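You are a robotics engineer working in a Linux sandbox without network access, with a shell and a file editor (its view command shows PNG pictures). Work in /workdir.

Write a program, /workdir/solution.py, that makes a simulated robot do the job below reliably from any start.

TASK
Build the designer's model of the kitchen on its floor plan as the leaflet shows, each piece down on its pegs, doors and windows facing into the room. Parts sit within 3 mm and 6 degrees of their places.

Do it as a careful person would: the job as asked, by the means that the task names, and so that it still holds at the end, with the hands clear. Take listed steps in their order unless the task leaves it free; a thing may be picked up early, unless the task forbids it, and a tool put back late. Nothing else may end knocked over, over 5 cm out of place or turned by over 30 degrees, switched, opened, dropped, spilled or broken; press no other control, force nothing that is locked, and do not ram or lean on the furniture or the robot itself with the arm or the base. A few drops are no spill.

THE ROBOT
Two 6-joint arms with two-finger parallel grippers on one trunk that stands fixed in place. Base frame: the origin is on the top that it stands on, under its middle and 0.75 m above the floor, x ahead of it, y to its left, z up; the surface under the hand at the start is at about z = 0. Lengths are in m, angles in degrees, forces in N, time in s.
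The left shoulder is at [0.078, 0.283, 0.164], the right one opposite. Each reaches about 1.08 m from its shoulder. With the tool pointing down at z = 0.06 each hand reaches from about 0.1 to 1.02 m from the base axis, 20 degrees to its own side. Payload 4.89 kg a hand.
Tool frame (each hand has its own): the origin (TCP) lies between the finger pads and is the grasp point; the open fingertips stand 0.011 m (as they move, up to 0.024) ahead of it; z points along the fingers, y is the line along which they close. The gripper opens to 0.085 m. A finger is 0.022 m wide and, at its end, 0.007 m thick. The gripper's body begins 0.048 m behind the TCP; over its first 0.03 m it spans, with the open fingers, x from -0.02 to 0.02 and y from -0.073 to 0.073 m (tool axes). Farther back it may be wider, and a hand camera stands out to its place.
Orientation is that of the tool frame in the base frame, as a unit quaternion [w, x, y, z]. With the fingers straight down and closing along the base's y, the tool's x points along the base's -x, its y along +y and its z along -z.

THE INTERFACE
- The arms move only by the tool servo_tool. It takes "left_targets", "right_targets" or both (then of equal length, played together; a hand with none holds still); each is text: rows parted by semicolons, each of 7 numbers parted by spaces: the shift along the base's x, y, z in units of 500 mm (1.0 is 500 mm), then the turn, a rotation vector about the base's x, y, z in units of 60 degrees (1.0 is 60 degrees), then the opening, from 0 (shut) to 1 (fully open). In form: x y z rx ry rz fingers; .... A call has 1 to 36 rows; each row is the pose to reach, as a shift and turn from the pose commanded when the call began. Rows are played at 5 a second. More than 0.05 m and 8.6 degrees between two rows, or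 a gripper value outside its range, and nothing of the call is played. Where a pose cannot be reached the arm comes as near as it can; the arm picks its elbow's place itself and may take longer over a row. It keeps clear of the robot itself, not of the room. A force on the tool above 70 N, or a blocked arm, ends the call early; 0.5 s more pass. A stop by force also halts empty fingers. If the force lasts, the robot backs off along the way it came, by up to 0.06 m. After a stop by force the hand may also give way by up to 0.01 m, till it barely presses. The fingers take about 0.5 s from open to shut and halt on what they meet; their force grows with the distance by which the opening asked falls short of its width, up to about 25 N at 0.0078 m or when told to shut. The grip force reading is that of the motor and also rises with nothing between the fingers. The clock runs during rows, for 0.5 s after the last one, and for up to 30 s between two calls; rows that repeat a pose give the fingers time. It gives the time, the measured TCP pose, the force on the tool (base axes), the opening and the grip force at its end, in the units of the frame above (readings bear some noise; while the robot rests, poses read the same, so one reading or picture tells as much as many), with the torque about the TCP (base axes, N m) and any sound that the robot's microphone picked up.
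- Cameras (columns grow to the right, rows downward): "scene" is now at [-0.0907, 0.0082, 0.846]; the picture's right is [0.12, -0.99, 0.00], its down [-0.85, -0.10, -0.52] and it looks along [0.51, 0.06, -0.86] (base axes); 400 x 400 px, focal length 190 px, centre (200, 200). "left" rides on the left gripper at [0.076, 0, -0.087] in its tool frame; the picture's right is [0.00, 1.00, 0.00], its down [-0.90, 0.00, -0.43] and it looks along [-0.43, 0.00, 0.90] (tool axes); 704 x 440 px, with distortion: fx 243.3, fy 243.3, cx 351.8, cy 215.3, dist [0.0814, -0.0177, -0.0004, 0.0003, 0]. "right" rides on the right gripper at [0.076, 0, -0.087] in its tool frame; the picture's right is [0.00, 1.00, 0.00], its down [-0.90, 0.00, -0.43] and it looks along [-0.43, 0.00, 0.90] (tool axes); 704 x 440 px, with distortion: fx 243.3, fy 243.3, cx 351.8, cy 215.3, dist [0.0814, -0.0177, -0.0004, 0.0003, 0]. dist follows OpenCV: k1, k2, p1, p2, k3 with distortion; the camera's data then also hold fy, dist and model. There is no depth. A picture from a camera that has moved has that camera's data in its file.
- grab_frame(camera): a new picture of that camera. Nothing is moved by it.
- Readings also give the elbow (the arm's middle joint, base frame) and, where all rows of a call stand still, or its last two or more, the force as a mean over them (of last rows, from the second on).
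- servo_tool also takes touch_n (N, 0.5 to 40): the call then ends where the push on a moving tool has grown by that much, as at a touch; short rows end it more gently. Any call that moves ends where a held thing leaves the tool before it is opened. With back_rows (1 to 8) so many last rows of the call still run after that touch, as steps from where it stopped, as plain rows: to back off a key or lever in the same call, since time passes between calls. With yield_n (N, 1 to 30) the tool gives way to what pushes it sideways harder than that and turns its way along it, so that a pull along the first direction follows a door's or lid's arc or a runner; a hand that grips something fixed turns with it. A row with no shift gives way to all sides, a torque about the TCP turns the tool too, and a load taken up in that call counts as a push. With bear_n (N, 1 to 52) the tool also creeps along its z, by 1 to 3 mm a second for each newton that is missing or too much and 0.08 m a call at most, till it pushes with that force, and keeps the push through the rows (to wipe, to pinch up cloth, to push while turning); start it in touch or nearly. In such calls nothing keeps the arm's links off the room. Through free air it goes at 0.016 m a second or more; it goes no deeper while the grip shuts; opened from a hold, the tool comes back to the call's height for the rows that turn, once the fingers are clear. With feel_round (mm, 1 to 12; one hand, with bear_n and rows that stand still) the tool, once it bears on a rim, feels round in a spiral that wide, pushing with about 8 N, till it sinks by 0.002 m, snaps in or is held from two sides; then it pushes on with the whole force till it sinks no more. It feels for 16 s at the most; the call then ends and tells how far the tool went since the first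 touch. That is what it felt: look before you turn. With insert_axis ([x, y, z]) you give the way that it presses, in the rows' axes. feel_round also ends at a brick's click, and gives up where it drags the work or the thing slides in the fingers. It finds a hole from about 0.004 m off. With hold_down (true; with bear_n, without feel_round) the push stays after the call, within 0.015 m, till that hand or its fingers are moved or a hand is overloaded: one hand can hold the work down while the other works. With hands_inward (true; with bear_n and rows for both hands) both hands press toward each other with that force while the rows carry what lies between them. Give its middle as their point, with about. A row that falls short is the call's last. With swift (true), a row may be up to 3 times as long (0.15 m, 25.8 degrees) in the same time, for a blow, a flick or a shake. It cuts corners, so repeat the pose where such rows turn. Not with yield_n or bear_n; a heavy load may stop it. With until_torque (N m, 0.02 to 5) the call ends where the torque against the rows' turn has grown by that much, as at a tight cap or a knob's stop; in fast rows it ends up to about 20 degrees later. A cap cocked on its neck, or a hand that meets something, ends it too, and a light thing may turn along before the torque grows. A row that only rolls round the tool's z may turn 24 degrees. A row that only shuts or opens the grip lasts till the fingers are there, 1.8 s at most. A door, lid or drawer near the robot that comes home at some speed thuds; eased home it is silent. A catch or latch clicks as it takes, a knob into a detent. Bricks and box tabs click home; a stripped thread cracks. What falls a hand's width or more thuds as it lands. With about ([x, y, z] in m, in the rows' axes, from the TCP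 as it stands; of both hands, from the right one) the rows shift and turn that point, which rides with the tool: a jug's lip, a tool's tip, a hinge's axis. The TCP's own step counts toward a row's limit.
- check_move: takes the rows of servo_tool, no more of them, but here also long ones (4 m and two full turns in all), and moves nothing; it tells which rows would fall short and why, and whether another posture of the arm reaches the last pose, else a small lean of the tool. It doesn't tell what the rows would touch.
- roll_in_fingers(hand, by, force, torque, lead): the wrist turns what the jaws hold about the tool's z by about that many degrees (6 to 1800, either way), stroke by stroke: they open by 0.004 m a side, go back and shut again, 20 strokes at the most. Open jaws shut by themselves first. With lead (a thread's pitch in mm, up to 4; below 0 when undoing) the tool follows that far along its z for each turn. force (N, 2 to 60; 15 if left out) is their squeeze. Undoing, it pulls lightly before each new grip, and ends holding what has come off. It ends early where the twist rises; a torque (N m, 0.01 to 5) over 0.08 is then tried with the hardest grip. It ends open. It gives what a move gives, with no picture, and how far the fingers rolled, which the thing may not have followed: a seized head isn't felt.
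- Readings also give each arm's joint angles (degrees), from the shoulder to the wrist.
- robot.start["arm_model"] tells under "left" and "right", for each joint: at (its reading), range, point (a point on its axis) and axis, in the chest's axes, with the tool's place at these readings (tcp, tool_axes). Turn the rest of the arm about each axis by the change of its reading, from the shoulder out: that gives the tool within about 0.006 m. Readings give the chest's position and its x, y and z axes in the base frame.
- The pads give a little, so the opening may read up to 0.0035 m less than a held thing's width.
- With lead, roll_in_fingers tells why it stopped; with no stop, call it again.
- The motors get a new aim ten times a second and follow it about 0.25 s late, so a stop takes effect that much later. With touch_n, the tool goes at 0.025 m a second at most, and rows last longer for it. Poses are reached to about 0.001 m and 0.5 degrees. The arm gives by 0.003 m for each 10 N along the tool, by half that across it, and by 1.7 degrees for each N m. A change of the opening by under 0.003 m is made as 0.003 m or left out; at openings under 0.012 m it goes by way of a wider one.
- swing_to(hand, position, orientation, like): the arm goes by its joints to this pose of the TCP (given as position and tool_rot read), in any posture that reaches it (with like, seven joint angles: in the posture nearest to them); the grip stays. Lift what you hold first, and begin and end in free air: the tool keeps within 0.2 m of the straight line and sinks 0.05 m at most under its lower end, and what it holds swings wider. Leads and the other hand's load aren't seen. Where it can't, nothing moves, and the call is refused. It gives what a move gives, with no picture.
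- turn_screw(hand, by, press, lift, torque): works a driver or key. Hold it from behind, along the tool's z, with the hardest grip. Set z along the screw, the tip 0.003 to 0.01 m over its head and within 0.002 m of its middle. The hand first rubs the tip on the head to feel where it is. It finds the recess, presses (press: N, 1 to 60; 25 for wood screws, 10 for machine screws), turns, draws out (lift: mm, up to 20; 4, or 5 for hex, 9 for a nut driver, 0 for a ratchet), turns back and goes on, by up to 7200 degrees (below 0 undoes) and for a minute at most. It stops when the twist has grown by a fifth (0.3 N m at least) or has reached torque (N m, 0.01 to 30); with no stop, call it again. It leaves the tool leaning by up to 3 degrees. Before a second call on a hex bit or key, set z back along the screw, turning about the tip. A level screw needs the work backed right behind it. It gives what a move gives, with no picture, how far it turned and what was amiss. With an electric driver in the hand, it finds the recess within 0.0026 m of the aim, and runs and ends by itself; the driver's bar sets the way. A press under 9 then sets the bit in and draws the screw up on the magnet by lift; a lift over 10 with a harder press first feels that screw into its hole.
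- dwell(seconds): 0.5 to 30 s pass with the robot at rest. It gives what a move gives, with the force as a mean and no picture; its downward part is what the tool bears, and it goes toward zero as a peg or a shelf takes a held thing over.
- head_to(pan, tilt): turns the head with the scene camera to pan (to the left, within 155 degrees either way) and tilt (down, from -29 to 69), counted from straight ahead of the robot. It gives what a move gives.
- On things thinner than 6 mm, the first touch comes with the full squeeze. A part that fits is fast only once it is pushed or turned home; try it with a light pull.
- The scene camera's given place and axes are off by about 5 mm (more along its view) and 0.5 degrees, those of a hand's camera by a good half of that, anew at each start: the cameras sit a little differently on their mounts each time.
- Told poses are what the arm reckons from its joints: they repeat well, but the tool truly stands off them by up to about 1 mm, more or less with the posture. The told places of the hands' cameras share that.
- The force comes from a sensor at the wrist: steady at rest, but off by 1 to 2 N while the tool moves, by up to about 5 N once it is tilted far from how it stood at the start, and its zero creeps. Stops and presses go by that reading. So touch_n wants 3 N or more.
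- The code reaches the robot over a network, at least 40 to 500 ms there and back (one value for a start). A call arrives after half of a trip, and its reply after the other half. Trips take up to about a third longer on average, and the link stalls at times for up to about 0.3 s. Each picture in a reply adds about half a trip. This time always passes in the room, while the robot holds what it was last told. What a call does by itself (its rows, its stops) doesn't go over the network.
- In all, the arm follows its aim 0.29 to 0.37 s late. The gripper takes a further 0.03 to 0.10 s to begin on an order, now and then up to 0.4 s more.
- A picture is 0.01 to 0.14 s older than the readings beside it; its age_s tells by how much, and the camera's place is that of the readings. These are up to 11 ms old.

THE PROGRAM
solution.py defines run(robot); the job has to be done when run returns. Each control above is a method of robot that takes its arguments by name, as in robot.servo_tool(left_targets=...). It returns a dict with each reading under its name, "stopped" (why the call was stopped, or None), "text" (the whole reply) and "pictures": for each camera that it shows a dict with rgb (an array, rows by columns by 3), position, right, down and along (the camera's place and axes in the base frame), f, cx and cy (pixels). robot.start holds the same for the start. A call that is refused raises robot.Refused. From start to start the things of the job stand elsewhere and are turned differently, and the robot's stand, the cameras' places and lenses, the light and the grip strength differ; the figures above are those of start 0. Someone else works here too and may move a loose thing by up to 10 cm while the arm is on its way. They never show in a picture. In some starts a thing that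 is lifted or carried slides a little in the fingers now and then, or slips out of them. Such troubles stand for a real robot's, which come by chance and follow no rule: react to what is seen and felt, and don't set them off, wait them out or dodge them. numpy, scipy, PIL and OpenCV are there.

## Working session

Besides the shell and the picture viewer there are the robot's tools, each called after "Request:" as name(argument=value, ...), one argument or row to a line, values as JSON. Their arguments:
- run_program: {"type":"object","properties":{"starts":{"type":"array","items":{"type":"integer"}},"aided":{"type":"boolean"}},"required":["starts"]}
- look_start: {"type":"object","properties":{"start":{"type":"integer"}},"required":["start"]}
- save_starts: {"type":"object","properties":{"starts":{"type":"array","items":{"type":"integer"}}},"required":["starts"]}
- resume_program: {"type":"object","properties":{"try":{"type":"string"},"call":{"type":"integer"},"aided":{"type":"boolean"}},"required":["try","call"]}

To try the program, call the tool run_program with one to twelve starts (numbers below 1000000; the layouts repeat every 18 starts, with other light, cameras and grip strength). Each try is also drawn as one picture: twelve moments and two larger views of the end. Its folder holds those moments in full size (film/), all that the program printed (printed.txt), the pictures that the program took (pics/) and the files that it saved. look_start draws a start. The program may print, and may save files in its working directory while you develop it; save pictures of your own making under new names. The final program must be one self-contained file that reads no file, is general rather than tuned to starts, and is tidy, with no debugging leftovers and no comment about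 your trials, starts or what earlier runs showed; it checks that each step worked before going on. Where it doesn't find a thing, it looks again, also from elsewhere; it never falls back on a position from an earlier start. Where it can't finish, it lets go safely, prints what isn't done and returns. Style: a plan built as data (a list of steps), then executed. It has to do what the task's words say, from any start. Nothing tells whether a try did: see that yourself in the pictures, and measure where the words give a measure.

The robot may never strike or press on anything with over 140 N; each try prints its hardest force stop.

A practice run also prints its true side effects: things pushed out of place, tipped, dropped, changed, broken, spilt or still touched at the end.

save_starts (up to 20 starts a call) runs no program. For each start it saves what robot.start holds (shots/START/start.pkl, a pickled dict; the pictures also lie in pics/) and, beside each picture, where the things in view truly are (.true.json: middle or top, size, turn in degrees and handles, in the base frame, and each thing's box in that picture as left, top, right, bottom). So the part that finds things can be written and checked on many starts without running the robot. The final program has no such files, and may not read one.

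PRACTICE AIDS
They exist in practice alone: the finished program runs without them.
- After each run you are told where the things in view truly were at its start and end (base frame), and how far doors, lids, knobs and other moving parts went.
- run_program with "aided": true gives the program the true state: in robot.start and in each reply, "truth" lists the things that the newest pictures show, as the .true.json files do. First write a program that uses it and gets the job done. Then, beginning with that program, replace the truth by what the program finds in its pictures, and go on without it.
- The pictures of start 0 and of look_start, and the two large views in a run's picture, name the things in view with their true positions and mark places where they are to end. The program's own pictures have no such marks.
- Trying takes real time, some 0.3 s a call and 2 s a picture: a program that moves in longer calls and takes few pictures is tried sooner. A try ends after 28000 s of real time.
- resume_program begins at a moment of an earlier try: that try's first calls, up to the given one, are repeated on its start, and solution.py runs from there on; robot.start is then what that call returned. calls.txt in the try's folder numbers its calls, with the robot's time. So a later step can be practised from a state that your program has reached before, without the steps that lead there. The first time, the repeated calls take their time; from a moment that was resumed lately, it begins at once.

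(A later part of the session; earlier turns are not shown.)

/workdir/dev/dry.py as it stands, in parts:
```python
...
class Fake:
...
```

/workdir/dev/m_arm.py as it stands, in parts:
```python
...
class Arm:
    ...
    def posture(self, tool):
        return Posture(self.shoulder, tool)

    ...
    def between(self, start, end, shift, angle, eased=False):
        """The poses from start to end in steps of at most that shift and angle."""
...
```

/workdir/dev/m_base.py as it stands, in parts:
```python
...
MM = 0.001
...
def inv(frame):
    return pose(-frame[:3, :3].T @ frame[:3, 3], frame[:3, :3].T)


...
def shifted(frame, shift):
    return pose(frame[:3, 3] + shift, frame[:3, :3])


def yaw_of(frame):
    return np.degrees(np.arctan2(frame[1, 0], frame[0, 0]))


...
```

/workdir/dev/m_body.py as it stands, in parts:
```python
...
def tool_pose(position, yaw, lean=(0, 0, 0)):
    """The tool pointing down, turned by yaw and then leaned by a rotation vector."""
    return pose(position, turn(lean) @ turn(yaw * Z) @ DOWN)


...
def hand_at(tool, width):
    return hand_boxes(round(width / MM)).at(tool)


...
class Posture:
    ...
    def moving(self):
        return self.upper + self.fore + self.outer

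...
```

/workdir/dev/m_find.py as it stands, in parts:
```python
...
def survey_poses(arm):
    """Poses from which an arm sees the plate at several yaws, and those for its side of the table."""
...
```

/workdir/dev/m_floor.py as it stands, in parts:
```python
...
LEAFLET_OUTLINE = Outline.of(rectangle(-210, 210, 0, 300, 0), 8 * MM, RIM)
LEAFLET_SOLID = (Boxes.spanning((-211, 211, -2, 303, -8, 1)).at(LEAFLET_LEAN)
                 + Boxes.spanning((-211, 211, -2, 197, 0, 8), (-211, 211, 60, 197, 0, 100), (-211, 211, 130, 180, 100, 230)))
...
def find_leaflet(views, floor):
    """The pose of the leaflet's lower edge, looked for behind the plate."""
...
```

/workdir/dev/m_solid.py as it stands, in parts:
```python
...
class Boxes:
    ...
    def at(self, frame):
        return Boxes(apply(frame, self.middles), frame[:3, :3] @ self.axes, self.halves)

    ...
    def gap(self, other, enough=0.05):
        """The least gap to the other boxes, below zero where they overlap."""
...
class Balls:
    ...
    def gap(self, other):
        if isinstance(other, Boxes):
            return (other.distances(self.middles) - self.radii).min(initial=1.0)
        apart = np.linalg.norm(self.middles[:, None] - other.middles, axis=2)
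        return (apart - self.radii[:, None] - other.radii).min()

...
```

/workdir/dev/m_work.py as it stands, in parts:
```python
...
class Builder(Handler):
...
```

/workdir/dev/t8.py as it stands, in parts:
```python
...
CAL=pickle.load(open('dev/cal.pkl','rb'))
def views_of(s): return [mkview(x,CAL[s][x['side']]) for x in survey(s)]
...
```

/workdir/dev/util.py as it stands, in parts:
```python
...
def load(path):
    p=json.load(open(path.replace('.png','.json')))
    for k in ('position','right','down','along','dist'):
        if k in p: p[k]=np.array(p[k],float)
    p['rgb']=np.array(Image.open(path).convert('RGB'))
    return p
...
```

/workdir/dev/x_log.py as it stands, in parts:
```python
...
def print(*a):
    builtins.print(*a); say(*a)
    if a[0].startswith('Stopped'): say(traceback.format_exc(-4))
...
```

```bash
cd /workdir; cat dev/x_log.py dev/dry.py dev/brief.sh dev/show.sh dev/rp.py dev/mkres.py; ls runs; ls dev | tail -n +100
```

```text
# ---- development log (not part of the final program) ----
import pickle, time, traceback
LOG, STATE = [], dict(pics=0, t=0.0, truth=None, b=None, step=None)
import builtins
TRACE = open('trace.txt', 'w')
def say(*a): builtins.print('%5.0f' % STATE['t'], *a, flush=True, file=TRACE)
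def print(*a):
    builtins.print(*a); say(*a)
    if a[0].startswith('Stopped'): say(traceback.format_exc(-4))
def r1(v, k=1): return str(np.round(np.asarray(v, float), k).tolist()).replace(' ', '')
def slim(a): return {k: v for k, v in a.reading.items() if k not in ('pictures', 'text', 'truth', 'arm_model')}
def snap(b):
    s = b.site
    return dict(pic=STATE['pics'], t=STATE['t'], floor=s.floor, leaflet=vars(s.leaflet), racks=vars(s.bare_racks), built=[PLAN.index(st) for st in s.built],
        step=STATE['step'] and PLAN.index(STATE['step']), suspects=[PLAN.index(st) for st in s.suspects], loose=[{**vars(p), 'kind': p.kind.name} for p in s.loose], lost=[{**vars(p), 'kind': p.kind.name} for p in s.lost],
        views=[v.number for v in s.views],
        arms={a.side: dict(reading=slim(a), aim=a.aim, mount=a.mount, opening=a.opening,
            load=a.load and dict(name=a.load.piece.kind.name, hold=a.load.hold, grip=vars(a.load.transfer.grip), goal=a.load.transfer.goal, release=a.load.transfer.release)) for a in b.arms})
class Spy:
    def __init__(s, robot): s._r = robot; s.start = robot.start; s.Refused = robot.Refused
    def __getattr__(s, name):
        f = getattr(s._r, name)
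        def g(**k):
            r = f(**k); STATE['t'] = r.get('time', STATE['t'])
            if name == 'grab_frame':
                STATE['pics'] += 1; STATE['truth'] = r.get('truth')
                LOG.append(('pic', k['camera'], r.get('truth'), {a.side: (slim(a), a.mount) for a in STATE['b'].arms}))
            if STATE['t'] > 4500 and name == 'grab_frame': raise SystemError('too long')
            if r.get('stopped'): say('STOPPED', r['stopped'][:120])
            t = r.get('text', '')
            for w in ('thud', 'click', 'crack', 'sound'):
                if w in t: say('SOUND', t[max(0, t.index(w) - 40):t.index(w) + 60].replace('\n', ' ')); break
            return r
        return g
def wrap_method(cls, name, before=None, after=None, log=True):
    f = getattr(cls, name)
    def g(self, *a, **k):
        b = STATE['b']
        if log and b and b.site is not None: LOG.append((name, snap(b), [getattr(x, 'side', None) or getattr(getattr(x, 'kind', None), 'name', None) or getattr(x, 'number', None) or (x if isinstance(x, (bool, np.bool_, np.ndarray)) else None) for x in a]))
        if before: before(self, *a, **k)
        r = f(self, *a, **k)
        if after: after(self, r, *a, **k)
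        return r
    setattr(cls, name, g)
_fit_pose = fit_pose
FITS = []
def fit_pose(*a, **k):
    r = _fit_pose(*a, **k); FITS.append(r); del FITS[:-60]; return r
_calibrate = calibrate
def calibrate(*a):
    r = _calibrate(*a); say('calibrate %.2f' % r.share, r1(r.mount[:3] / MM), r1(r.mount[3:], 2)); return r
def fs(f): return '%.2f/%.2f/%d' % (f.share, f.even_share, f.count)
def true_of(kind, near):
    tt = [t for t in STATE['truth'] or [] if t['name'].endswith(kind.name)]
    return min(tt, key=lambda t: np.linalg.norm(t['centre'][:2] - near[:2])) if tt else None
def terr(kind, frame):
    c = apply(frame, (kind.solid.corners().reshape(-1, 3).max(0) + kind.solid.corners().reshape(-1, 3).min(0)) / 2); t = true_of(kind, c)
    return t and r1((t['centre'] - c) / MM) + ' %.0f' % wrap(t['yaw'] - yaw_of(frame))
def _looked(a, v): v.number = STATE['pics'] - 1
def _pick(b, p, t):
    g = t.grip
    say('PICK', p.kind.name, t.arm.side, r1(p.middle, 2), 'w%.0f o%.0f' % (g.width / MM, t.opening / MM), 'contact', r1(g.contact / MM, 0), 'lean %.0f' % np.linalg.norm(t.arm.yaw_and_lean(t.tool_at(p))[1]), 'merit %.2f' % g.merit(p.kind, (p.pose, t.goal)))
def _approached(b, r, p, t): say('  over %.2f' % p.share, 'true-est', terr(p.kind, p.pose))
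def _picked(b, r, p, t):
    a = t.arm; LOG.append(('lifted', snap(b), [a.side]))
def slid_by(a, hold):
    g = a.load.transfer.grip; sl = pose(-g.contact) @ g.tool @ hold @ pose(g.contact)
    return r1(sl[:3, 3] / MM) + r1(rotvec_of(sl))
def off(frame, place):
    d = inv(place) @ frame
    return r1(d[:3, 3] / MM) + r1(rotvec_of(d @ flat_pose(0, 0, 0, -30 * round(yaw_of(d) / 30))))
def _sight(b, *a): FITS.clear()
def _sighted(b, seen, a, w, e=None):
    fit = [f for f in FITS if f.pose is seen][0]
    k = a.load.piece.kind; n = 2 if w else 1
    sd = max(np.sqrt(np.linalg.eigvalsh((J @ fit.covariance @ J.T)[:2, :2]).max()) for h in k.hole_points for J in [np.c_[np.eye(3), np.radians(np.cross(np.eye(3), h - a.load.transfer.grip.contact)).T]])
    say('  sight' + '+' * bool(e) + '*' * bool(w), ' '.join('%.2f' % f.share for f in FITS[:n]), fs(FITS[n]), *(['SLID', fs(fit)] if fit is not FITS[n] else []), 'at', off(fit.pose, b.site.floor @ STATE['step'].pose),
        'slid', slid_by(a, a.load.hold), 'sd%.1f' % (sd / MM), 'true', terr(k, a.tool @ inv(a.load.transfer.grip.tool)))
def _push(b, a, home): STATE['f'] = a.force; STATE['pushing'] = []
def _played(a, r, *x, **k):
    if STATE.get('pushing') is not None: STATE['pushing'].append(r1(a.force - STATE['f']) + ' %.1f' % ((a.tool[2, 3] - a.aim[2, 3]) / MM))
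def _pushed(b, r, a, home): say('  push', r, *STATE['pushing']); STATE['pushing'] = None
def _stands(b, *a): STATE['n'] = STATE['pics']
def _stood(b, r, st, v):
    f = FITS[-1]
    if len(v) < 2 or not r or f.merit < 0.7: say('  stands', st.kind.name, r, fs(f), off(f.pose, b.site.floor @ st.pose), 'looks', STATE['pics'] - STATE['n'], 'true', terr(st.kind, b.site.floor @ st.pose))
def _surveyed(b, r): say('survey', r1(b.site.floor[:2, 3], 3), r1(yaw_of(b.site.floor)), 'missing', [k.name for k in b.site.missing()], [(p.kind.name[:5], int(p.share * 100)) for p in b.site.loose if not p.sure])
def _detected(s, r, span, lying):
    if lying: say('detect', r1(span, 2), 'missing', [k.name for k in s.missing()], [(p.kind.name[:5], int(p.share * 100), r1(p.middle, 3), r1(p.up, 0)) for p in s.loose[-2:] + s.doubtful[:2]])
def _examine(b, p): STATE['was'] = p.share
def _examined(b, r, p): say('examine', p.kind.name, p.sure, '%.2f -> %.2f' % (STATE['was'], p.share), r1(p.middle, 2), 'true-est', terr(p.kind, p.pose))
def _face(b, p): STATE['n'] = STATE['pics']
def _faced(b, r, p):
    if STATE['pics'] > STATE['n']: say('face', p.kind.name, p.faced, 'looks', STATE['pics'] - STATE['n'])
wrap_method(Arm, 'look', None, _looked, False)
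wrap_method(Arm, 'play', None, _played, False)
wrap_method(Site, 'detect', None, _detected)
wrap_method(Site, 'note')
wrap_method(Builder, 'approach', None, _approached)
wrap_method(Builder, 'pick', _pick, _picked)
wrap_method(Builder, 'plan')
wrap_method(Builder, 'sight_load', _sight, _sighted)
wrap_method(Builder, 'push', _push, _pushed)
wrap_method(Builder, 'stands', _stands, _stood)
wrap_method(Builder, 'survey', lambda b: STATE.update(b=b), _surveyed)
wrap_method(Builder, 'examine', _examine, _examined)
wrap_method(Builder, 'face', _face, _faced)
wrap_method(Builder, 'mend')
wrap_method(Builder, 'set_down', lambda b, a, g: say('  set down', r1(g[:3, 3], 2)))
wrap_method(Builder, 'watch', None, lambda b, r, a, g, e: r or say('  watch', r))
def _fetch(b, st):
    STATE['step'] = st; pickle.dump(LOG, open('log.pkl', 'wb'))
wrap_method(Builder, 'fetch', _fetch, None, False)
wrap_method(Builder, 'put_aside')
wrap_method(Builder, 'check', lambda b, v: (len(b.site.suspects) > len(v) and len(v) < 2) and say('  suspects', [s.kind.name for s in b.site.suspects]), None, False)
_run = run
def run(robot):
    t0 = time.process_time()
    try:
        _run(Spy(robot))
    except Exception:
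        print(traceback.format_exc())
    finally:
        pickle.dump(LOG, open('log.pkl', 'wb')); say('end cpu', round(time.process_time() - t0), 'pics', STATE['pics'])
from t8 import *
import t24, traceback, copy
KD={st.kind.name:st.kind for st in PLAN}
def layout(s):
    P=[Piece(KD[p.kind.name],p.pose,faced=True) for p in t24.pieces_of(s)]
    if s==2: P.append(Piece(PANTRY,flat_pose(0.253,0.151,0.0335,-173)@pose((0,0,0),turn(90*Y))@pose(-PANTRY.middle),tumbled=True))
    if s==5: P.append(Piece(PANTRY,flat_pose(0.355,-0.577,0,30)))
    if s==11: P.append(Piece(CROWN,flat_pose(-0.04,-0.299,0,-22)))
    if s==14: P.append(Piece(COUNTER,[flat_pose(*t['centre'][:2],0,t['yaw']) for k,t in truth(survey(s)).items() if 'counter' in k[0]][0]))
    if s==16:
        p=[q for q in P if q.kind is PATIO_WALL][0].pose; P.append(Piece(WINDOW_WALL,p@pose((0.05,0,0))))
    return P
class Fake:
    class Refused(Exception): pass
    def __init__(s):
        s.start=pickle.load(open('shots/0/start.pkl','rb')); s.r=dict(s.start); s.t=0; s.shut={}
    def servo_tool(s,left_targets=None,right_targets=None,**o):
        side='left' if left_targets else 'right'; rows=np.array([r.split() for r in (left_targets or right_targets).split(';')],float)
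        assert len(rows)<=36
        d=np.diff(np.vstack([np.zeros(6),rows[:,:6]]),axis=0); assert np.linalg.norm(d[:,:3],axis=1).max()<=0.1
        R=Rotation.from_rotvec(np.radians(60*np.vstack([np.zeros(3),rows[:,3:6]]))); assert np.degrees((R[1:]*R[:-1].inv()).magnitude()).max()<8.6
        T=tool_of(s.r,side); T=pose(T[:3,3]+rows[-1,:3]*0.5,turn(rows[-1,3:6]*60)@T[:3,:3]); q=Rotation.from_matrix(T[:3,:3]).as_quat()
        s.r=dict(s.r); s.r[side+'_position']=T[:3,3]; s.r[side+'_tool_rot']=[q[3],*q[:3]]; s.r[side+'_width']=max(rows[-1,6]*0.085,s.shut.get(side,0) if rows[-1,6]==0 else 0)
        s.t+=len(rows)/5+0.8; return s.r
class Dummy: pass
def look(self):
    v=Dummy(); v.eye=apply(self.tool,CAMERA_AT); v.camera=None; self.robot.t+=0.5; return v
Arm.look=look
Site.note=lambda s,v:None
Site.register=lambda s,*a:np.eye(4)
Arm.falls_short=lambda s,e:False
Load.fit=lambda s,v,tool,o:Fit(tool@s.hold,None,np.zeros(99,int),np.ones(99,bool),np.zeros(99,int))
class Dry(Builder):
    def survey(self):
        s=self.s; self.site=site=Site(CAL[s]['F'],CAL[s]['B'],[]); site.loose=layout(s)
        site.searched=True
        for p in site.loose: p.sure=p.faced=True
        for a in self.arms: a.move(survey_poses(a)[1][-1])
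    def face(self,p): p.faced=True
    def examine(self,p): p.sure=True
    def sight_load(self,arm,w): return arm.load.fit([],arm.tool,None).pose
    def stands(self,a,s): return True
    def push(self,a,h): a.move(h); return True
    def watch(self,arm,g,e):
        r=super().watch(arm,g,e); k=arm.load.piece.kind; n=g[:3,:3]@arm.load.across
        ray=e[-1]-apply(g,k.middle) if r else Z
        if not r: print('   watch',k.name,r,'broadside %.2f dist %.2f'%(abs(unit(ray)@n),np.linalg.norm(ray)),flush=True)
        return r
    def set_down(self,a,g):
        print('   set down',a.load.piece.kind.name,g[:3,3].round(2)); super().set_down(a,g)
    def pick(self,p,t):
        self.robot.shut[t.arm.side]=t.grip.width; g=t.grip
        lean=lambda f:np.degrees(np.arccos(np.clip(-(f@g.tool)[2,2],-1,1)))
        m=g.merit(p.kind,(p.pose,t.goal))
        if VERB or m<0.55 and p.kind is not HUTCH_WALL: print('  ',p.kind.name,t.arm.side,'w%.0f o%.0f'%(g.width/MM,t.opening/MM),'contact',(g.contact/MM).round(),'sh %.2f'%g.shallow,'lean %.0f %.0f'%(lean(p.pose),lean(t.goal)),'merit %.2f'%m,'park',[k for k,q in enumerate(t.arm.other.parks) if q is t.park],'shun',len(self.shunned),flush=True)
        super().pick(p,t)
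import dv; dv.TRIES=4
VERB='-v' in sys.argv
if __name__=='__main__':
  for s in [int(a) for a in sys.argv[1:] if a!='-v']:
    rb=Fake(); b=Dry(rb); b.s=s; t0=time.time(); print('layout',s,flush=True)
    try:
        b.survey()
        b.carry_out(PLAN); b.finish()
    except (GivingUp,Trouble) as e: print('  FAILED',e)
    print('  cpu',round(time.time()-t0),'robot',round(rb.t),flush=True)
#!/bin/bash
# usage: brief.sh run...: the notable lines of trace.txt
for r in "$@"; do echo "== $r"; grep -v "sight\|push True\|stands.*True\|over \|PICK\|calibrate\|face .*True\|force on the tool changed\|watch False\|SOUND\|left the tool" /workdir/runs/$r/trace.txt | awk '$0!=p{print substr($0,1,140)} {p=$0}' | head -${N:-40}; done
#!/bin/bash
# usage: show.sh run_dir [from_time] [lines]: trace.txt without repeats
awk -v T=${2:-0} '{ if ($1+0>0) t=$1+0; if (t>=T && $0!=p) print substr($0,1,200); p=$0 }' /workdir/runs/$1/trace.txt | head -${3:-100}
from dv import *
import util
KD={st.kind.name:st.kind for st in PLAN}
def r1(v,k=1): return np.round(np.asarray(v,float),k).tolist()
FIXED=pickle.load(open('/workdir/dev/mounts.pkl','rb'))
class Run:
    def __init__(s,name):
        s.dir=glob.glob(f'/workdir/runs/{name}')[0]; s.log=pickle.load(open(s.dir+'/log.pkl','rb'))
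        s.files=sorted([f for f in glob.glob(s.dir+'/pics/*.png') if not os.path.basename(f).startswith('000')],key=lambda f:int(os.path.basename(f).split('_')[0]))
        s.pics=[e for e in s.log if e[0]=='pic']; s.start=pickle.load(open('/workdir/shots/0/start.pkl','rb')); s.next=0
    class Refused(Exception): pass
    def grab_frame(s,camera):
        f=s.files[s.next]; assert camera in f,(f,camera); s.next+=1; return dict(pictures={camera:util.load(f)})
    def events(s,*names): return [e for e in s.log if e[0] in names]
    def view(s,i,mounts=None):
        _,cam,truth,arms=s.pics[i]; b=Builder(s); keep=s.next; s.next=i
        for a in b.arms: a.reading,a.mount=arms[a.side]; a.mount=s.mounts()[a.side] if mounts is None else mounts[a.side]
        v=[a for a in b.arms if a.side==cam][0].look(); v.number=i; v.side=cam; v.tool=tool_of(arms[cam][0],cam); s.next=keep
        return v
    def mounts(s): return FIXED.get(os.path.basename(s.dir)) or {k:v[1] for k,v in s.pics[-1][3].items()}
    def truth(s,i): return s.pics[i][2]
    def at(s,t,*names): return min(s.events(*names),key=lambda e:abs(e[1]['t']-t))
    def restore(s,e,views=True):
        d=e[1]; b=Builder(s); s.next=d['pic']; site=b.site=Site(d['floor'],np.eye(4),[s.view(i) for i in d['views']] if views else [])
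        site.leaflet=Boxes(**d['leaflet']); site.bare_racks=Boxes(**d['racks']); site.built=tuple(PLAN[i] for i in d['built'])
        def mk(p): return Piece(**{k:(KD[v] if k=='kind' else v) for k,v in p.items() if k in Piece.__dataclass_fields__})
        site.loose=[mk(p) for p in d['loose']]; site.lost=[mk(p) for p in d['lost']]
        for a in b.arms:
            x=d['arms'][a.side]; a.reading,a.aim,a.mount,a.opening=x['reading'],x['aim'],x['mount'],x['opening']
            if x['load']:
                l=x['load']; a.load=Load(Piece(KD[l['name']],np.eye(4)),Transfer(a,Grip(**{'shallow':0,**l['grip']}),np.eye(4),l['goal'],0,l['release'],None),l['hold'])
        b.by={a.side:a for a in b.arms}; b.step=d['step'] is not None and PLAN[d['step']]
        return b
def overlay(v,items,centre,half=90,sc=4,g=1.0):
    c=np.clip(v.project(centre[None])[0].astype(int),half,np.array(v.rgb.shape[1::-1])-half); x0,y0=c-half
    im=cv2.resize(gam(v.rgb[y0:y0+2*half,x0:x0+2*half].clip(0,255),g),None,fx=sc,fy=sc,interpolation=cv2.INTER_CUBIC)
    for pts,col in items:
        for p in v.project(pts):
            q=np.round((p-[x0,y0]+0.5)*sc-0.5).astype(int)
            if 0<=q[0]<im.shape[1] and 0<=q[1]<im.shape[0]: im[q[1]:q[1]+2,q[0]:q[0]+2]=col
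    return im
def seen_pts(outline,v,frame,others): return apply(frame,outline.points[outline.seen(v,frame,others)])
"""mkres.py RUN t [event]: writes dev/x_res.py that restores the state at that event; prints the call to resume from."""
from rp import *
import base64, zlib
R=Run(sys.argv[1]); e=R.at(float(sys.argv[2]),*(sys.argv[3:] or ['mend'])); d=e[1]
calls=[l.split() for l in open(R.dir+'/calls.txt')]
n=0; pics=0
for c in calls:
    if c[3]=='grab_frame':
        if pics==d['pic']: break
        pics+=1
    if float(c[1])>d['t']+0.01: break
    n=int(c[0])
print('event',e[0],'t',d['t'],'call',n,'built',len(d['built']))
blob=base64.b64encode(zlib.compress(pickle.dumps(d))).decode()
open('/workdir/dev/x_res.py','w').write('''
import base64, zlib
SNAP = pickle.loads(zlib.decompress(base64.b64decode("%s")))
def _restore(b):
    d = SNAP; STATE.update(b=b)
    site = b.site = Site(d['floor'], np.eye(4), [])
    site.leaflet = Boxes(**d['leaflet']); site.bare_racks = Boxes(**d['racks']); site.built = tuple(PLAN[i] for i in d['built'])
    KD = {st.kind.name: st.kind for st in PLAN}
    def mk(p): return Piece(**{k: (KD[v] if k == 'kind' else v) for k, v in p.items() if k in Piece.__dataclass_fields__})
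    site.loose = [mk(p) for p in d['loose']]; site.lost = [mk(p) for p in d['lost']]; site.searched = True
    for a in b.arms:
        x = d['arms'][a.side]; a.aim, a.mount, a.opening = x['aim'], x['mount'], x['opening']
Builder.survey = _restore
''' % blob)
002_start1
003_start0
004_start0
005_start0
006_start11
007_start0
007_start1
007_start2
007_start3
007_start4
007_start5
007_start6
007_start7
007_start8
008_start10
008_start11
008_start12
008_start13
008_start14
008_start15
008_start16
008_start17
008_start9
009_start0
010_start0
012_start0
013_start0
014_start0
014_start10
015_start4
016_start4
017_start0
017_start1
017_start11
017_start12
017_start2
017_start5
018_start0
018_start1
018_start12
018_start3
018_start6
018_start7
019_start4
019_start8
020_start10
020_start11
020_start2
020_start22
020_start5
020_start9
021_start22
022_start22
023_start22
024_start22
025_start22
026_start22
027_start10
027_start18
027_start19
027_start21
027_start22
027_start24
028_start22
030_start10
030_start13
030_start14
030_start15
030_start16
030_start24
031_start14
032_start12
033_start25
033_start29
033_start30
033_start31
033_start35
033_start40
034_start20
034_start23
034_start26
034_start27
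t10.py
t11.py
t12.py
t13.py
t14.py
t15.py
t16.py
t17.py
t18.py
t2.py
t20.py
t21.py
t22.py
t23.py
t24.py
t25.py
t26.py
t27.py
t28.py
t29.py
t3.py
t30.py
t31.py
t32.py
t33.py
t34.py
t35.py
t36.py
t37.py
t38.py
t39.py
t4.py
t40.py
t41.py
t42.py
t43.py
t44.py
t45.py
t46.py
t47.py
t48.py
t49.py
t5.py
t50.py
t51.py
t52.py
t53.py
t54.py
t55.py
t56.py
t57.py
t58.py
t59.py
t6.py
t60.py
t61.py
t62.py
t63.py
t64.py
t65.py
t66.py
t67.py
t68.py
t69.py
t7.py
t70.py
t71.py
t72.py
t73.py
t74.py
t75.py
t76.py
t77.py
t78.py
t79.py
t8.py
t80.py
t81.py
t82.py
t83.py
t84.py
t85.py
t86.py
t87.py
t88.py
t89.py
t9.py
t90.py
t91.py
t92.py
t93.py
t94.py
t95.py
t96.py
t97.py
t98.py
t99.py
top.py
u1.py
u10.py
u11.py
u12.py
u13.py
u14.py
u15.py
u16.py
u2.py
u20.py
u21.py
u22.py
u23.py
u24.py
u25.py
u26.py
u27.py
u28.py
u3.py
u4.py
u5.py
u6.py
u7.py
u8.py
u9.py
util.py
v1.py
v2.py
v3.py
v4.py
v5.py
v6.py
v7.py
v8.py
x_cal.py
x_close.py
x_known.py
x_log.py
x_peg.py
x_peg2.py
x_post.py
x_probe.py
x_res.py
x_survey.py
```

```bash
cd /workdir; cat dev/v8.py; cat dev/m_body.py dev/m_lean.py; cat dev/t8.py | head -40
```

```text
from rp import *
for d in sorted(glob.glob('/workdir/runs/03[034]*')):
    R=Run(os.path.basename(d)); F=[e[1]['arms'][e[2][0]]['reading'][e[2][0]+'_gripper_force'] for e in R.events('lifted')]
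    if not F: continue
    b=R.restore(R.events('plan')[0],False); views=[R.view(i) for i in range(20)]; L=find_leaflet(views,b.site.floor); S=LEAFLET_SOLID.at(L)
    old=pose(b.site.leaflet.middles[1],b.site.leaflet.axes[1])@pose((0,-0.089,-0.004)); gaps=[]
    for a in b.arms:
        P=sum(survey_poses(a),[]); gaps.append(min(hand_at(t,0.085).gap(S) for p,q in zip(P,P[1:]) for t in a.between(p,q,0.02,8)))
        gaps.append(min((FINGER_SWEEP+hand_at(pose(),0.085)).at(p).gap(S) for p in a.parks))
    print(os.path.basename(d),'F',min(F),max(F),'leaflet',r1((inv(b.site.floor)@L)[:2,3]/MM,0),'moved',r1((inv(old)@L)[:2,3]/MM,1),r1(yaw_of(inv(old)@L)),'gaps',r1(np.array(gaps)/MM,0))
for s in range(18):
    try: st=pickle.load(open(f'shots/{s}/start.pkl','rb')); print(s,r1(st['left_position'],2),r1(st['right_position'],2),end=' ')
    except Exception: pass


# ----------------------------------------------------------------------------
# The robot's shape
# ----------------------------------------------------------------------------

DOWN = np.diag([-1.0, 1.0, -1.0])
FULL_OPENING = 0.085
WRIST_BEHIND_TCP, WRIST_ASIDE, WRIST_LINK = 0.242, 0.134, 0.1
UPPER_ARM, FOREARM, FOLDED_ARM, SHOULDER_SWEEP, BASE_RADIUS = 0.425, 0.392, 0.113, 0.24, 0.079
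CAMERA_AT = np.array([0.076, 0, -0.087])
HEAD_POST = Boxes.spanning((-160, 35, -45, 45, 0, 60), (-160, -48, -14, 14, 0, 900))


def tool_pose(position, yaw, lean=(0, 0, 0)):
    """The tool pointing down, turned by yaw and then leaned by a rotation vector."""
    return pose(position, turn(lean) @ turn(yaw * Z) @ DOWN)


def fingertip_reach(width):
    """How far the fingertips stand ahead of the TCP at an opening."""
    return np.sqrt(0.0571 ** 2 - (0.0376 - (FULL_OPENING - width) / 2) ** 2) - 0.0323


@functools.lru_cache(maxsize=None)
def hand_boxes(width_mm):
    """The gripper in the tool frame: the two pads first, the camera and its stalk last."""
    half, tip = width_mm / 2, fingertip_reach(width_mm * MM) / MM
    knee = (59, -62 - 0.58 * half)
    bars = [((half + 3.5, tip - 34.5), (half + 3.5, tip - 3.5), 7, 22),
            ((half + 10, tip - 40), (half + 10, tip - 9), 6, 15),
            ((half + 8, tip - 43), (half + 24.5, tip - 52), 13, 28),
            ((half + 7.5, tip - 44), (12.7, -79), 12, 39),
            ((half + 24.5, tip - 52), knee, 13, 28),
            (knee, (30, -86), 14, 20)]
    boxes = Boxes()
    for start, end, thickness, breadth in bars:
        for side in (1, -1):
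            ends = np.array([(0, side * y, z) for y, z in (start, end)]) * MM
            way = unit(ends[1] - ends[0])
            size = breadth * MM, thickness * MM, np.linalg.norm(ends[1] - ends[0]) + thickness * MM
            boxes += Boxes(ends.mean(0), np.column_stack([X, np.cross(way, X), way]), np.divide(size, 2))
    return boxes + Boxes.spanning((-15, 15, -22, 22, -104, -49), (-15, 15, -42, 42, -104, -66),
                                  (-38, 38, -38, 38, -160, -102), (-58, -37, -17, 17, -123, -82),
                                  (37, 66, -4, 4, -126, -104), (62, 97, -12, 12, -118, -81))


def hand_at(tool, width):
    return hand_boxes(round(width / MM)).at(tool)


def tubes(*parts):
    """Balls along tubes, each given by its two ends and its radius."""
    chains = [spaced(start, end, 0.5 * radius) for start, end, radius in parts]
    return Balls(np.vstack(chains), np.repeat([part[2] for part in parts], [len(chain) for chain in chains]))


class Posture:
    """How an arm stands, elbow up, for a tool pose: its plane's heading, its wrist's twist and its links.

    The slack is the reach that it has to spare; below zero, the pose is out of reach.
    """

    def __init__(self, shoulder, tool):
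        inward = -np.sign(shoulder[1])
        self.shoulder, self.along = shoulder, tool[:3, 2]
        self.wrist = tool[:3, 3] - WRIST_BEHIND_TCP * self.along
        x, y, _ = self.wrist - shoulder
        radius = np.hypot(x, y)
        heading = np.arctan2(y, x) - inward * np.arcsin(WRIST_ASIDE / max(radius, WRIST_ASIDE))
        across = np.array([-np.sin(heading), np.cos(heading), 0])
        self.heading, self.aside, self.hinge = np.degrees(heading), inward * across, unit(cross(self.along, across))
        self.twist = np.degrees(np.arctan2(-self.hinge @ tool[:3, 1], -self.hinge @ tool[:3, 0]))
        self.fore_end = self.wrist - WRIST_LINK * self.hinge - WRIST_ASIDE * self.aside
        length = np.linalg.norm(self.fore_end - shoulder)
        chord = (self.fore_end - shoulder) / length
        self.slack = min(radius - WRIST_ASIDE, length - FOLDED_ARM, UPPER_ARM + FOREARM - length,
                         WRIST_BEHIND_TCP * (0.98 - abs(self.along @ across)))
        part = min((length ** 2 + UPPER_ARM ** 2 - FOREARM ** 2) / (2 * length), UPPER_ARM)
        self.elbow = shoulder + part * chord + np.sqrt(UPPER_ARM ** 2 - part ** 2) * cross(chord, across)

    def link(self, start, end, *parts):
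        """Tubes on a link, each given in mm by how far along and aside its two ends lie, and by its radius."""
        axes = np.array([unit(end - start), self.aside]) * MM
        return tubes(*((start + first @ axes, start + last @ axes, radius * MM) for first, last, radius in parts))

    def foot(self):
        return self.link(self.shoulder, self.shoulder - Z, ((0, 0), (44, 0), 87), ((128, 0), (135, 0), 100))

    def upper(self):
        return self.link(self.shoulder, self.elbow, ((-12, 132), (50, 143), 80), ((115, 139), (320, 139), 46),
                         ((395, 164), (411, 116), 82))

    def fore(self):
        return self.link(self.elbow, self.fore_end, ((-11, 25), (67, 5), 65), ((110, 5), (295, 7), 40),
                         ((332, -4), (408, 7), 60))

    def outer(self):
        """The three links of the wrist."""
        fore_end, wrist = self.fore_end, self.wrist
        return tubes((fore_end + 0.05 * self.aside, fore_end + 0.115 * self.aside, 0.04),
                     (wrist - (WRIST_LINK + 0.026) * self.hinge, wrist, 0.041),
                     (wrist - 0.026 * self.along, wrist + 0.08 * self.along, 0.041))

    def moving(self):
        return self.upper + self.fore + self.outer

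    @property
    def links(self):
        return self.foot + self.moving


# ----------------------------------------------------------------------------
# Finding a piece that leans any way at all, by trying very many poses
# ----------------------------------------------------------------------------

SLANTS, SLANT_COST = 36, 1.3
EDGES = np.array([(i, i | bit) for bit in (4, 2, 1) for i in range(8) if not i & bit])
ON_EDGES = np.array([(1 - part) * np.eye(8)[i] + part * np.eye(8)[k] for i, k in EDGES for part in (0.15, 0.5, 0.85)], np.float32)
BATCHES, BATCH, OFFSPRING = 16, 20000, 16
# For each round of the search: the blur in pixels, and how many poses are kept.
ROUNDS = ((12, 1200), (10, 900), (8, 600), (7, 400), (6, 300), (5, 200), (4, 200), (3.5, 200), (3, 200))


def slant_of(ways):
    return np.rint(np.arctan2(ways[..., 1], ways[..., 0]) * (SLANTS / np.pi)).astype(int) % SLANTS


def cells_at(places, shape):
    """The rows and columns of an array's cells that are nearest to some places."""
    return tuple(np.clip(places[..., 1 - axis] + 0.5, 0, shape[axis] - 1).astype(int) for axis in (0, 1))


def line_distances(view, known):
    """For each slant, how far each pixel is from a straight edge that runs about that way and isn't a known outline's."""
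    unknown, drawn = np.ones(view.free.shape, np.uint8), np.ones((SLANTS, *view.free.shape), np.uint8)
    unknown[cells_at(view.project(known.points[known.seen(view, pose(), Boxes())]), unknown.shape)] = 0
    unknown = cv2.distanceTransform(unknown, cv2.DIST_L2, 3) > 3
    for channel in view.rgb[..., 0], view.rgb[..., 2]:
        lines = cv2.createLineSegmentDetector(quant=1.0).detect(channel.astype(np.uint8))[0]
        for start, end in np.reshape([] if lines is None else lines, (-1, 2, 2)):
            cells = cells_at(spaced(start, end, 1), unknown.shape)
            if len(cells[0]) > 9 and unknown[cells].mean() > 0.3:
                drawn[slant_of(end - start)][cells] = 0
    distances = np.array([cv2.distanceTransform(image, cv2.DIST_L2, 3) for image in drawn])
    return functools.reduce(np.minimum, (np.hypot(np.roll(distances, k, 0), SLANT_COST * k) for k in range(-4, 5)))


def rate_boxes(boxes, views, distances, blur):
    """How much of each box's edges the views show within a blur."""
    corners, hits, count = boxes.corners(), 0, 20
    for view, distance in zip(views, distances):
        pixels = view.project(corners).astype(np.float32)
        eye = ((view.eye - boxes.middles)[:, None] @ boxes.axes)[:, 0]
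        sides = np.sign(eye) * (np.abs(eye) > boxes.halves)
        facing = (sides[:, None] * CORNERS[EDGES].mean(1) > 0).any(2).repeat(3, axis=1)
        slants = slant_of(pixels[:, EDGES[:, 1]] - pixels[:, EDGES[:, 0]]).repeat(3, axis=1)
        rows, columns = cells_at(ON_EDGES @ pixels, view.free.shape)
        shown = facing & view.free[rows, columns]
        hits += (shown * np.maximum(1 - distance[slants, rows, columns] / blur, 0)).sum(1)
        count += shown.sum(1)
    return hits / count


def leaning_guesses(kind, views, grid, things, known, count=6):
    """Where a piece of a kind may be, resting in any way on the table and on things."""
    chance, distances = np.random.default_rng(len(views)), [line_distances(view, known) for view in views]
    spots, levels, best = np.dstack([grid, 0 * grid[..., 0]]).reshape(-1, 3), np.zeros(grid.shape[:2]), Boxes()
    for level in np.arange(0.004, 0.2, 0.008):
        levels.flat[things.distances(spots + level * Z).min(0) < 2 * MM] = level
    for _ in range(BATCHES):
        boxes = Boxes(chance.choice(spots, BATCH), Rotation.random(BATCH, chance).as_matrix(), [kind.half] * BATCH)
        points = ON_EDGES @ boxes.corners()
        boxes.middles[:, 2] = (levels[cells_at((points - spots[0]) / CELL, levels.shape)] - points[..., 2]).max(1)
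        best += boxes[np.argsort(-rate_boxes(boxes, views, distances, ROUNDS[0][0]))[:100]]
    spread = np.r_[[0.3 * MM] * 3, 0.018 / np.sqrt(kind.half @ kind.half - kind.half ** 2)]
    for blur, kept in ROUNDS:
        boxes = best[np.arange(len(best)).repeat(OFFSPRING)]
        changes = chance.normal(0, blur * spread, (len(boxes), 6))
        changes[::OFFSPRING] = 0
        boxes = Boxes(boxes.middles + changes[:, :3], boxes.axes @ turn(changes[:, 3:]), boxes.halves)
        rates = rate_boxes(boxes, views, distances, blur).reshape(-1, OFFSPRING)
        best = boxes[(OFFSPRING * np.arange(len(rates)) + rates.argmax(1))[np.argsort(-rates.max(1))[:kept]]]
    return [place @ pose(-kind.middle) for place in distinct(map(pose, best.middles, best.axes), 5 * MM, count)]
from dv import *
CAL=pickle.load(open('dev/cal.pkl','rb'))
def views_of(s): return [mkview(x,CAL[s][x['side']]) for x in survey(s)]
def ortho(views,z,xs,ys):
    G=np.stack(list(np.meshgrid(xs,ys,indexing='ij'))+[np.full((len(xs),len(ys)),z)],-1).astype(np.float32)
    st=[]
    for v in views:
        px=v.project(G); c=v.colours(px,cv2.INTER_LINEAR); c[~v.shows(px)]=np.nan; st.append(c)
    return np.nan_to_num(np.nanmedian(st,0))
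if __name__=='__main__':
    ims=[]
    for s in (0,2,5,11,13,15):
        V=views_of(s); ims.append(gam(ortho(V,0,np.arange(1.0,-0.2,-0.0025),np.arange(0.85,-0.85,-0.0025)),0.7))
    sheet(ims,'/tmp/a.png',2)
```

```bash
cd /workdir; export OMP_NUM_THREADS=1 OPENBLAS_NUM_THREADS=1; ls shots; ls shots/11 shots/11/pics; python - <<'E'
import json,glob
for s in range(18):
    for f in sorted(glob.glob(f'shots/{s}/**/*.true.json',recursive=True)):
        d=json.load(open(f))
        it=d if isinstance(d,list) else d.get('things',d)
        L=[t for t in it if 'leaflet' in str(t.get('name'))]
        if L: print(s,{k:v for k,v in L[0].items() if k!='box'}); break
E
```

```text
0
1
10
11
12
13
14
15
16
17
2
3
4
5
6
7
8
9
shots/11:
pics
start.pkl

shots/11/pics:
000_left.json
000_left.png
000_left.true.json
000_right.json
000_right.png
000_right.true.json
000_scene.json
000_scene.png
000_scene.true.json
```

```bash
cd /workdir; export OMP_NUM_THREADS=1 OPENBLAS_NUM_THREADS=1; cat > dev/v9.py <<'E'
from t8 import *
import dry
for s in range(18):
    V=views_of(s); F=CAL[s]['F']; L=find_leaflet(V,F); S=LEAFLET_SOLID.at(L)
    rb=dry.Fake(); rb.start=pickle.load(open(f'shots/{s}/start.pkl','rb')); b=Builder(rb); out=[]
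    for a in b.arms:
        P=[a.aim,shifted(a.aim,(0.33-a.aim[2,3])*Z)]+([tool_pose((0.5,0.33,0.33),0)] if a.side=='left' else [])+sum(survey_poses(a),[])
        g=[min(min(hand_at(t,0.085).gap(S,0.1),a.posture(t).moving.gap(S)) for t in a.between(p,q,0.01,4)) for p,q in zip(P,P[1:])]
        out.append((np.array(g)/MM).round().astype(int).tolist())
    print(s,(L[:2,3]).round(3),round(yaw_of(L)),((inv(F)@L)[:2,3]/MM).round(),((inv(F)@CAL[s]['B'])[:2,3]/MM).round(),out,flush=True)
E
python dev/v9.py
```

```text
0 [0.511 0.041] -88 [  6. 165.] [  6. 165.] [[100, 100, 100, 100, 100, 100, 100, 71, 77, 100, 100], [100, 100, 100, 100, 100, 100, 100, 100, 33, 36, 100, 100]]
1 [0.521 0.04 ] -90 [  7. 157.] [  7. 157.] [[79, 100, 100, 100, 100, 100, 100, 69, 71, 100, 100], [100, 100, 100, 100, 100, 100, 100, 100, 49, 51, 100, 100]]
2 [0.521 0.029] -90 [ 16. 172.] [ 16. 172.] [[100, 100, 100, 100, 100, 100, 100, 69, 71, 100, 100], [100, 100, 100, 100, 100, 100, 100, 100, 48, 50, 100, 100]]
3 [0.522 0.04 ] -90 [  8. 169.] [  8. 168.] [[100, 100, 100, 100, 100, 100, 100, 69, 72, 100, 100], [100, 100, 100, 100, 100, 100, 100, 100, 49, 51, 100, 100]]
4 [0.52 0.04] -90 [ 12. 158.] [ 12. 158.] [[77, 100, 100, 100, 100, 100, 100, 69, 71, 100, 100], [100, 100, 100, 100, 100, 100, 100, 100, 48, 50, 100, 100]]
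5 [ 0.52 -0.06] -90 [ 24. 159.] [ 13. 159.] [[100, 100, 100, 100, 100, 100, 100, 48, 50, 100, 100], [100, 100, 100, 100, 100, 100, 100, 100, 81, 88, 100, 100]]
6 [0.521 0.001] -90 [ -4. 156.] [ -4. 156.] [[100, 100, 100, 100, 100, 100, 100, 54, 58, 100, 100], [54, 100, 100, 100, 100, 100, 100, 100, 53, 57, 100, 100]]
7 [0.52  0.028] -90 [ 11. 153.] [ 11. 152.] [[100, 100, 100, 100, 100, 100, 100, 69, 71, 100, 100], [100, 100, 100, 100, 100, 100, 100, 100, 47, 49, 100, 100]]
8 [0.51  0.053] -90 [ -5. 151.] [  6. 151.] [[100, 100, 100, 100, 100, 100, 100, 76, 82, 100, 100], [100, 100, 100, 100, 100, 100, 100, 100, 38, 40, 100, 100]]
9 [0.522 0.04 ] -90 [ -1. 183.] [ -1. 183.] [[100, 100, 100, 100, 100, 100, 100, 69, 71, 100, 100], [100, 100, 100, 100, 100, 100, 100, 100, 49, 51, 100, 100]]
10 [ 0.522 -0.06 ] -90 [ 17. 167.] [  6. 167.] [[100, 100, 100, 100, 100, 100, 100, 48, 50, 100, 100], [100, 100, 100, 100, 100, 100, 100, 100, 82, 88, 100, 100]]
11 [ 0.421 -0.059] -90 [-19. 158.] [-30. 157.] [[53, 58, 100, 100, 100, 100, 75, 14, 28, 28, 55], [32, 54, 100, 100, 100, 100, 100, 100, 78, 49, 45, 55]]
12 [0.52 0.04] -90 [ 18. 174.] [ 18. 174.] [[100, 100, 100, 100, 100, 100, 100, 69, 71, 100, 100], [100, 100, 100, 100, 100, 100, 100, 100, 48, 50, 100, 100]]
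13 [ 0.511 -0.051] -88 [ -3. 162.] [ -3. 162.] [[20, 59, 100, 100, 100, 100, 100, 45, 47, 100, 100], [100, 100, 100, 100, 100, 100, 100, 100, 69, 75, 100, 100]]
14 [0.52 0.04] -90 [  7. 160.] [  7. 160.] [[98, 100, 100, 100, 100, 100, 100, 69, 71, 100, 100], [100, 100, 100, 100, 100, 100, 100, 100, 47, 49, 100, 100]]
15 [0.513 0.05 ] -90 [-29. 154.] [-29. 154.] [[81, 100, 100, 100, 100, 100, 100, 72, 78, 100, 100], [100, 100, 100, 100, 100, 100, 100, 100, 42, 44, 100, 100]]
16 [0.521 0.04 ] -90 [ -8. 152.] [  3. 151.] [[58, 76, 100, 100, 100, 100, 100, 69, 71, 100, 100], [100, 100, 100, 100, 100, 100, 100, 100, 48, 50, 100, 100]]
17 [0.52 0.04] -90 [ -6. 172.] [ -6. 172.] [[100, 100, 100, 100, 100, 100, 100, 69, 71, 100, 100], [100, 100, 100, 100, 100, 100, 100, 100, 47, 49, 100, 100]]
```

```bash
cd /workdir/dev; export OMP_NUM_THREADS=1 OPENBLAS_NUM_THREADS=1; sed -i 's/-211, 211/-221, 221/g' m_floor.py; grep -n "221" m_floor.py; cd ..; (python dev/dry.py 2 11 > /tmp/d1.txt 2>&1 &  python dev/dry.py 9 8 > /tmp/d2.txt 2>&1; wait); cat /tmp/d1.txt /tmp/d2.txt; cat dev/v7.py; cat dev/v2.py
```

```text
25:LEAFLET_SOLID = (Boxes.spanning((-221, 221, -2, 303, -8, 1)).at(LEAFLET_LEAN)
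26:                 + Boxes.spanning((-221, 221, -2, 197, 0, 8), (-221, 221, 60, 197, 0, 100), (-221, 221, 130, 180, 100, 230)))
layout 2
   pantry left w33 o49 contact [-4.  0. 65.] sh 0.10 lean 33 57 merit 0.18 park [0] shun 0
   set down pantry [0.3  0.28 0.  ]
   island top right w55 o71 contact [  0. -35.   6.] sh 0.02 lean 0 0 merit 0.11 park [3] shun 0
   set down island top [0.28 0.38 0.  ]
  cpu 149 robot 1387
layout 11
   pantry right w27 o43 contact [  0.  -9. 106.] sh 0.03 lean 33 33 merit 0.40 park [0] shun 0
   set down pantry [ 0.33 -0.42  0.  ]
   crown molding right w33 o49 contact [-24.   0.   9.] sh 0.48 lean 22 22 merit -0.28 park [0] shun 0
   set down crown molding [ 0.55 -0.42  0.  ]
   island top left w55 o71 contact [0. 1. 7.] sh 0.54 lean 22 22 merit 0.31 park [0] shun 0
   set down island top [0.55 0.4  0.  ]
   pedal bin right w16 o26 contact [ 0. -1. 15.] sh 0.14 lean 33 33 merit 0.52 park [0] shun 0
   set down pedal bin [ 0.28 -0.32  0.  ]
  cpu 332 robot 1469
layout 9
   pedal bin right w16 o32 contact [ 0. -1. 15.] sh 0.14 lean 33 33 merit 0.52 park [0] shun 0
   set down pedal bin [ 0.28 -0.32  0.  ]
  cpu 152 robot 1354
layout 8
  cpu 100 robot 1317
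from v6 import *
C=[('034_start20',2315,'crown molding',(266,267)),('034_start20',2315,'pantry',(266,267)),('034_start20',2402,'crown molding',(266,267,273,274)),('034_start20',2402,'pantry',(266,267,273,274))]
for d in sorted(glob.glob('/workdir/runs/0[23]*')):
    if not os.path.exists(d+'/trace.txt') or not os.path.exists(d+'/log.pkl'): continue
    T=[l for l in open(d+'/trace.txt') if 'has left the fingers' in l]
    if not T: continue
    R=Run(os.path.basename(d))
    for l in T:
        t=float(l.split()[0]); E=[e for e in R.events('detect') if e[1]['t']>t]
        if E: C.append((os.path.basename(d),E[0][1]['t'],l.split('the ')[1].split(' has')[0],tuple(E[0][1]['views'][-4:])))
for c in C[int(sys.argv[1])::2]:
    try: case(*c)
    except Exception as e: print(c,repr(e))
from rp import *
import top
R=Run(sys.argv[1]); e=R.at(float(sys.argv[2]),'plan'); b=R.restore(e,False); name=e[2][0]
p=[p for p in b.site.loose if p.kind.name==name][0]
def show(t):
    if not t: return print('  none')
    g=t.grip; print('  ',t.arm.side,'w%.0f o%.0f'%(g.width/MM,t.opening/MM),'contact',r1(g.contact/MM,0),'yaw/lean',r1(t.arm.yaw_and_lean(t.tool_at(p))[0],0),r1(t.arm.yaw_and_lean(t.tool_at(p))[1],0),'merit %.2f'%g.merit(p.kind,(p.pose,t.goal)),'goal',r1(t.goal[:3,3],2),
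      'own',r1(np.array(list(Room(t.arm,Boxes(),t.park,Boxes(),t.opening).own_gaps(t.tool_at(p),t.arm.posture(t.tool_at(p)))))/MM,0))
print(name,r1(apply(inv(b.site.floor),p.middle)/MM,0),r1(yaw_of(inv(b.site.floor)@p.pose)),r1(p.pose[2,:3],2))
t0=time.time(); show(b.plan_step(p,b.step)[0]); print(time.time()-t0)
for grips in grips_for(p.kind,tuple(p.up)),corner_grips(p.kind):
  b.shunned=[]
  for k in range(int(sys.argv[3])):
    goals=b.site.resting_places(p,np.eye(3)); t=b.plan(p,grips,goals,goals[0][:3,3]); show(t)
    if not t: break
    b.shunned.append((t.arm,t.tool_at(p),(7+6*k)*MM))
im=top.canvas(); top.draw(im,b.site.things()); top.draw(im,p.solid,(255,0,0),False); Image.fromarray(im).save('o.png')
```

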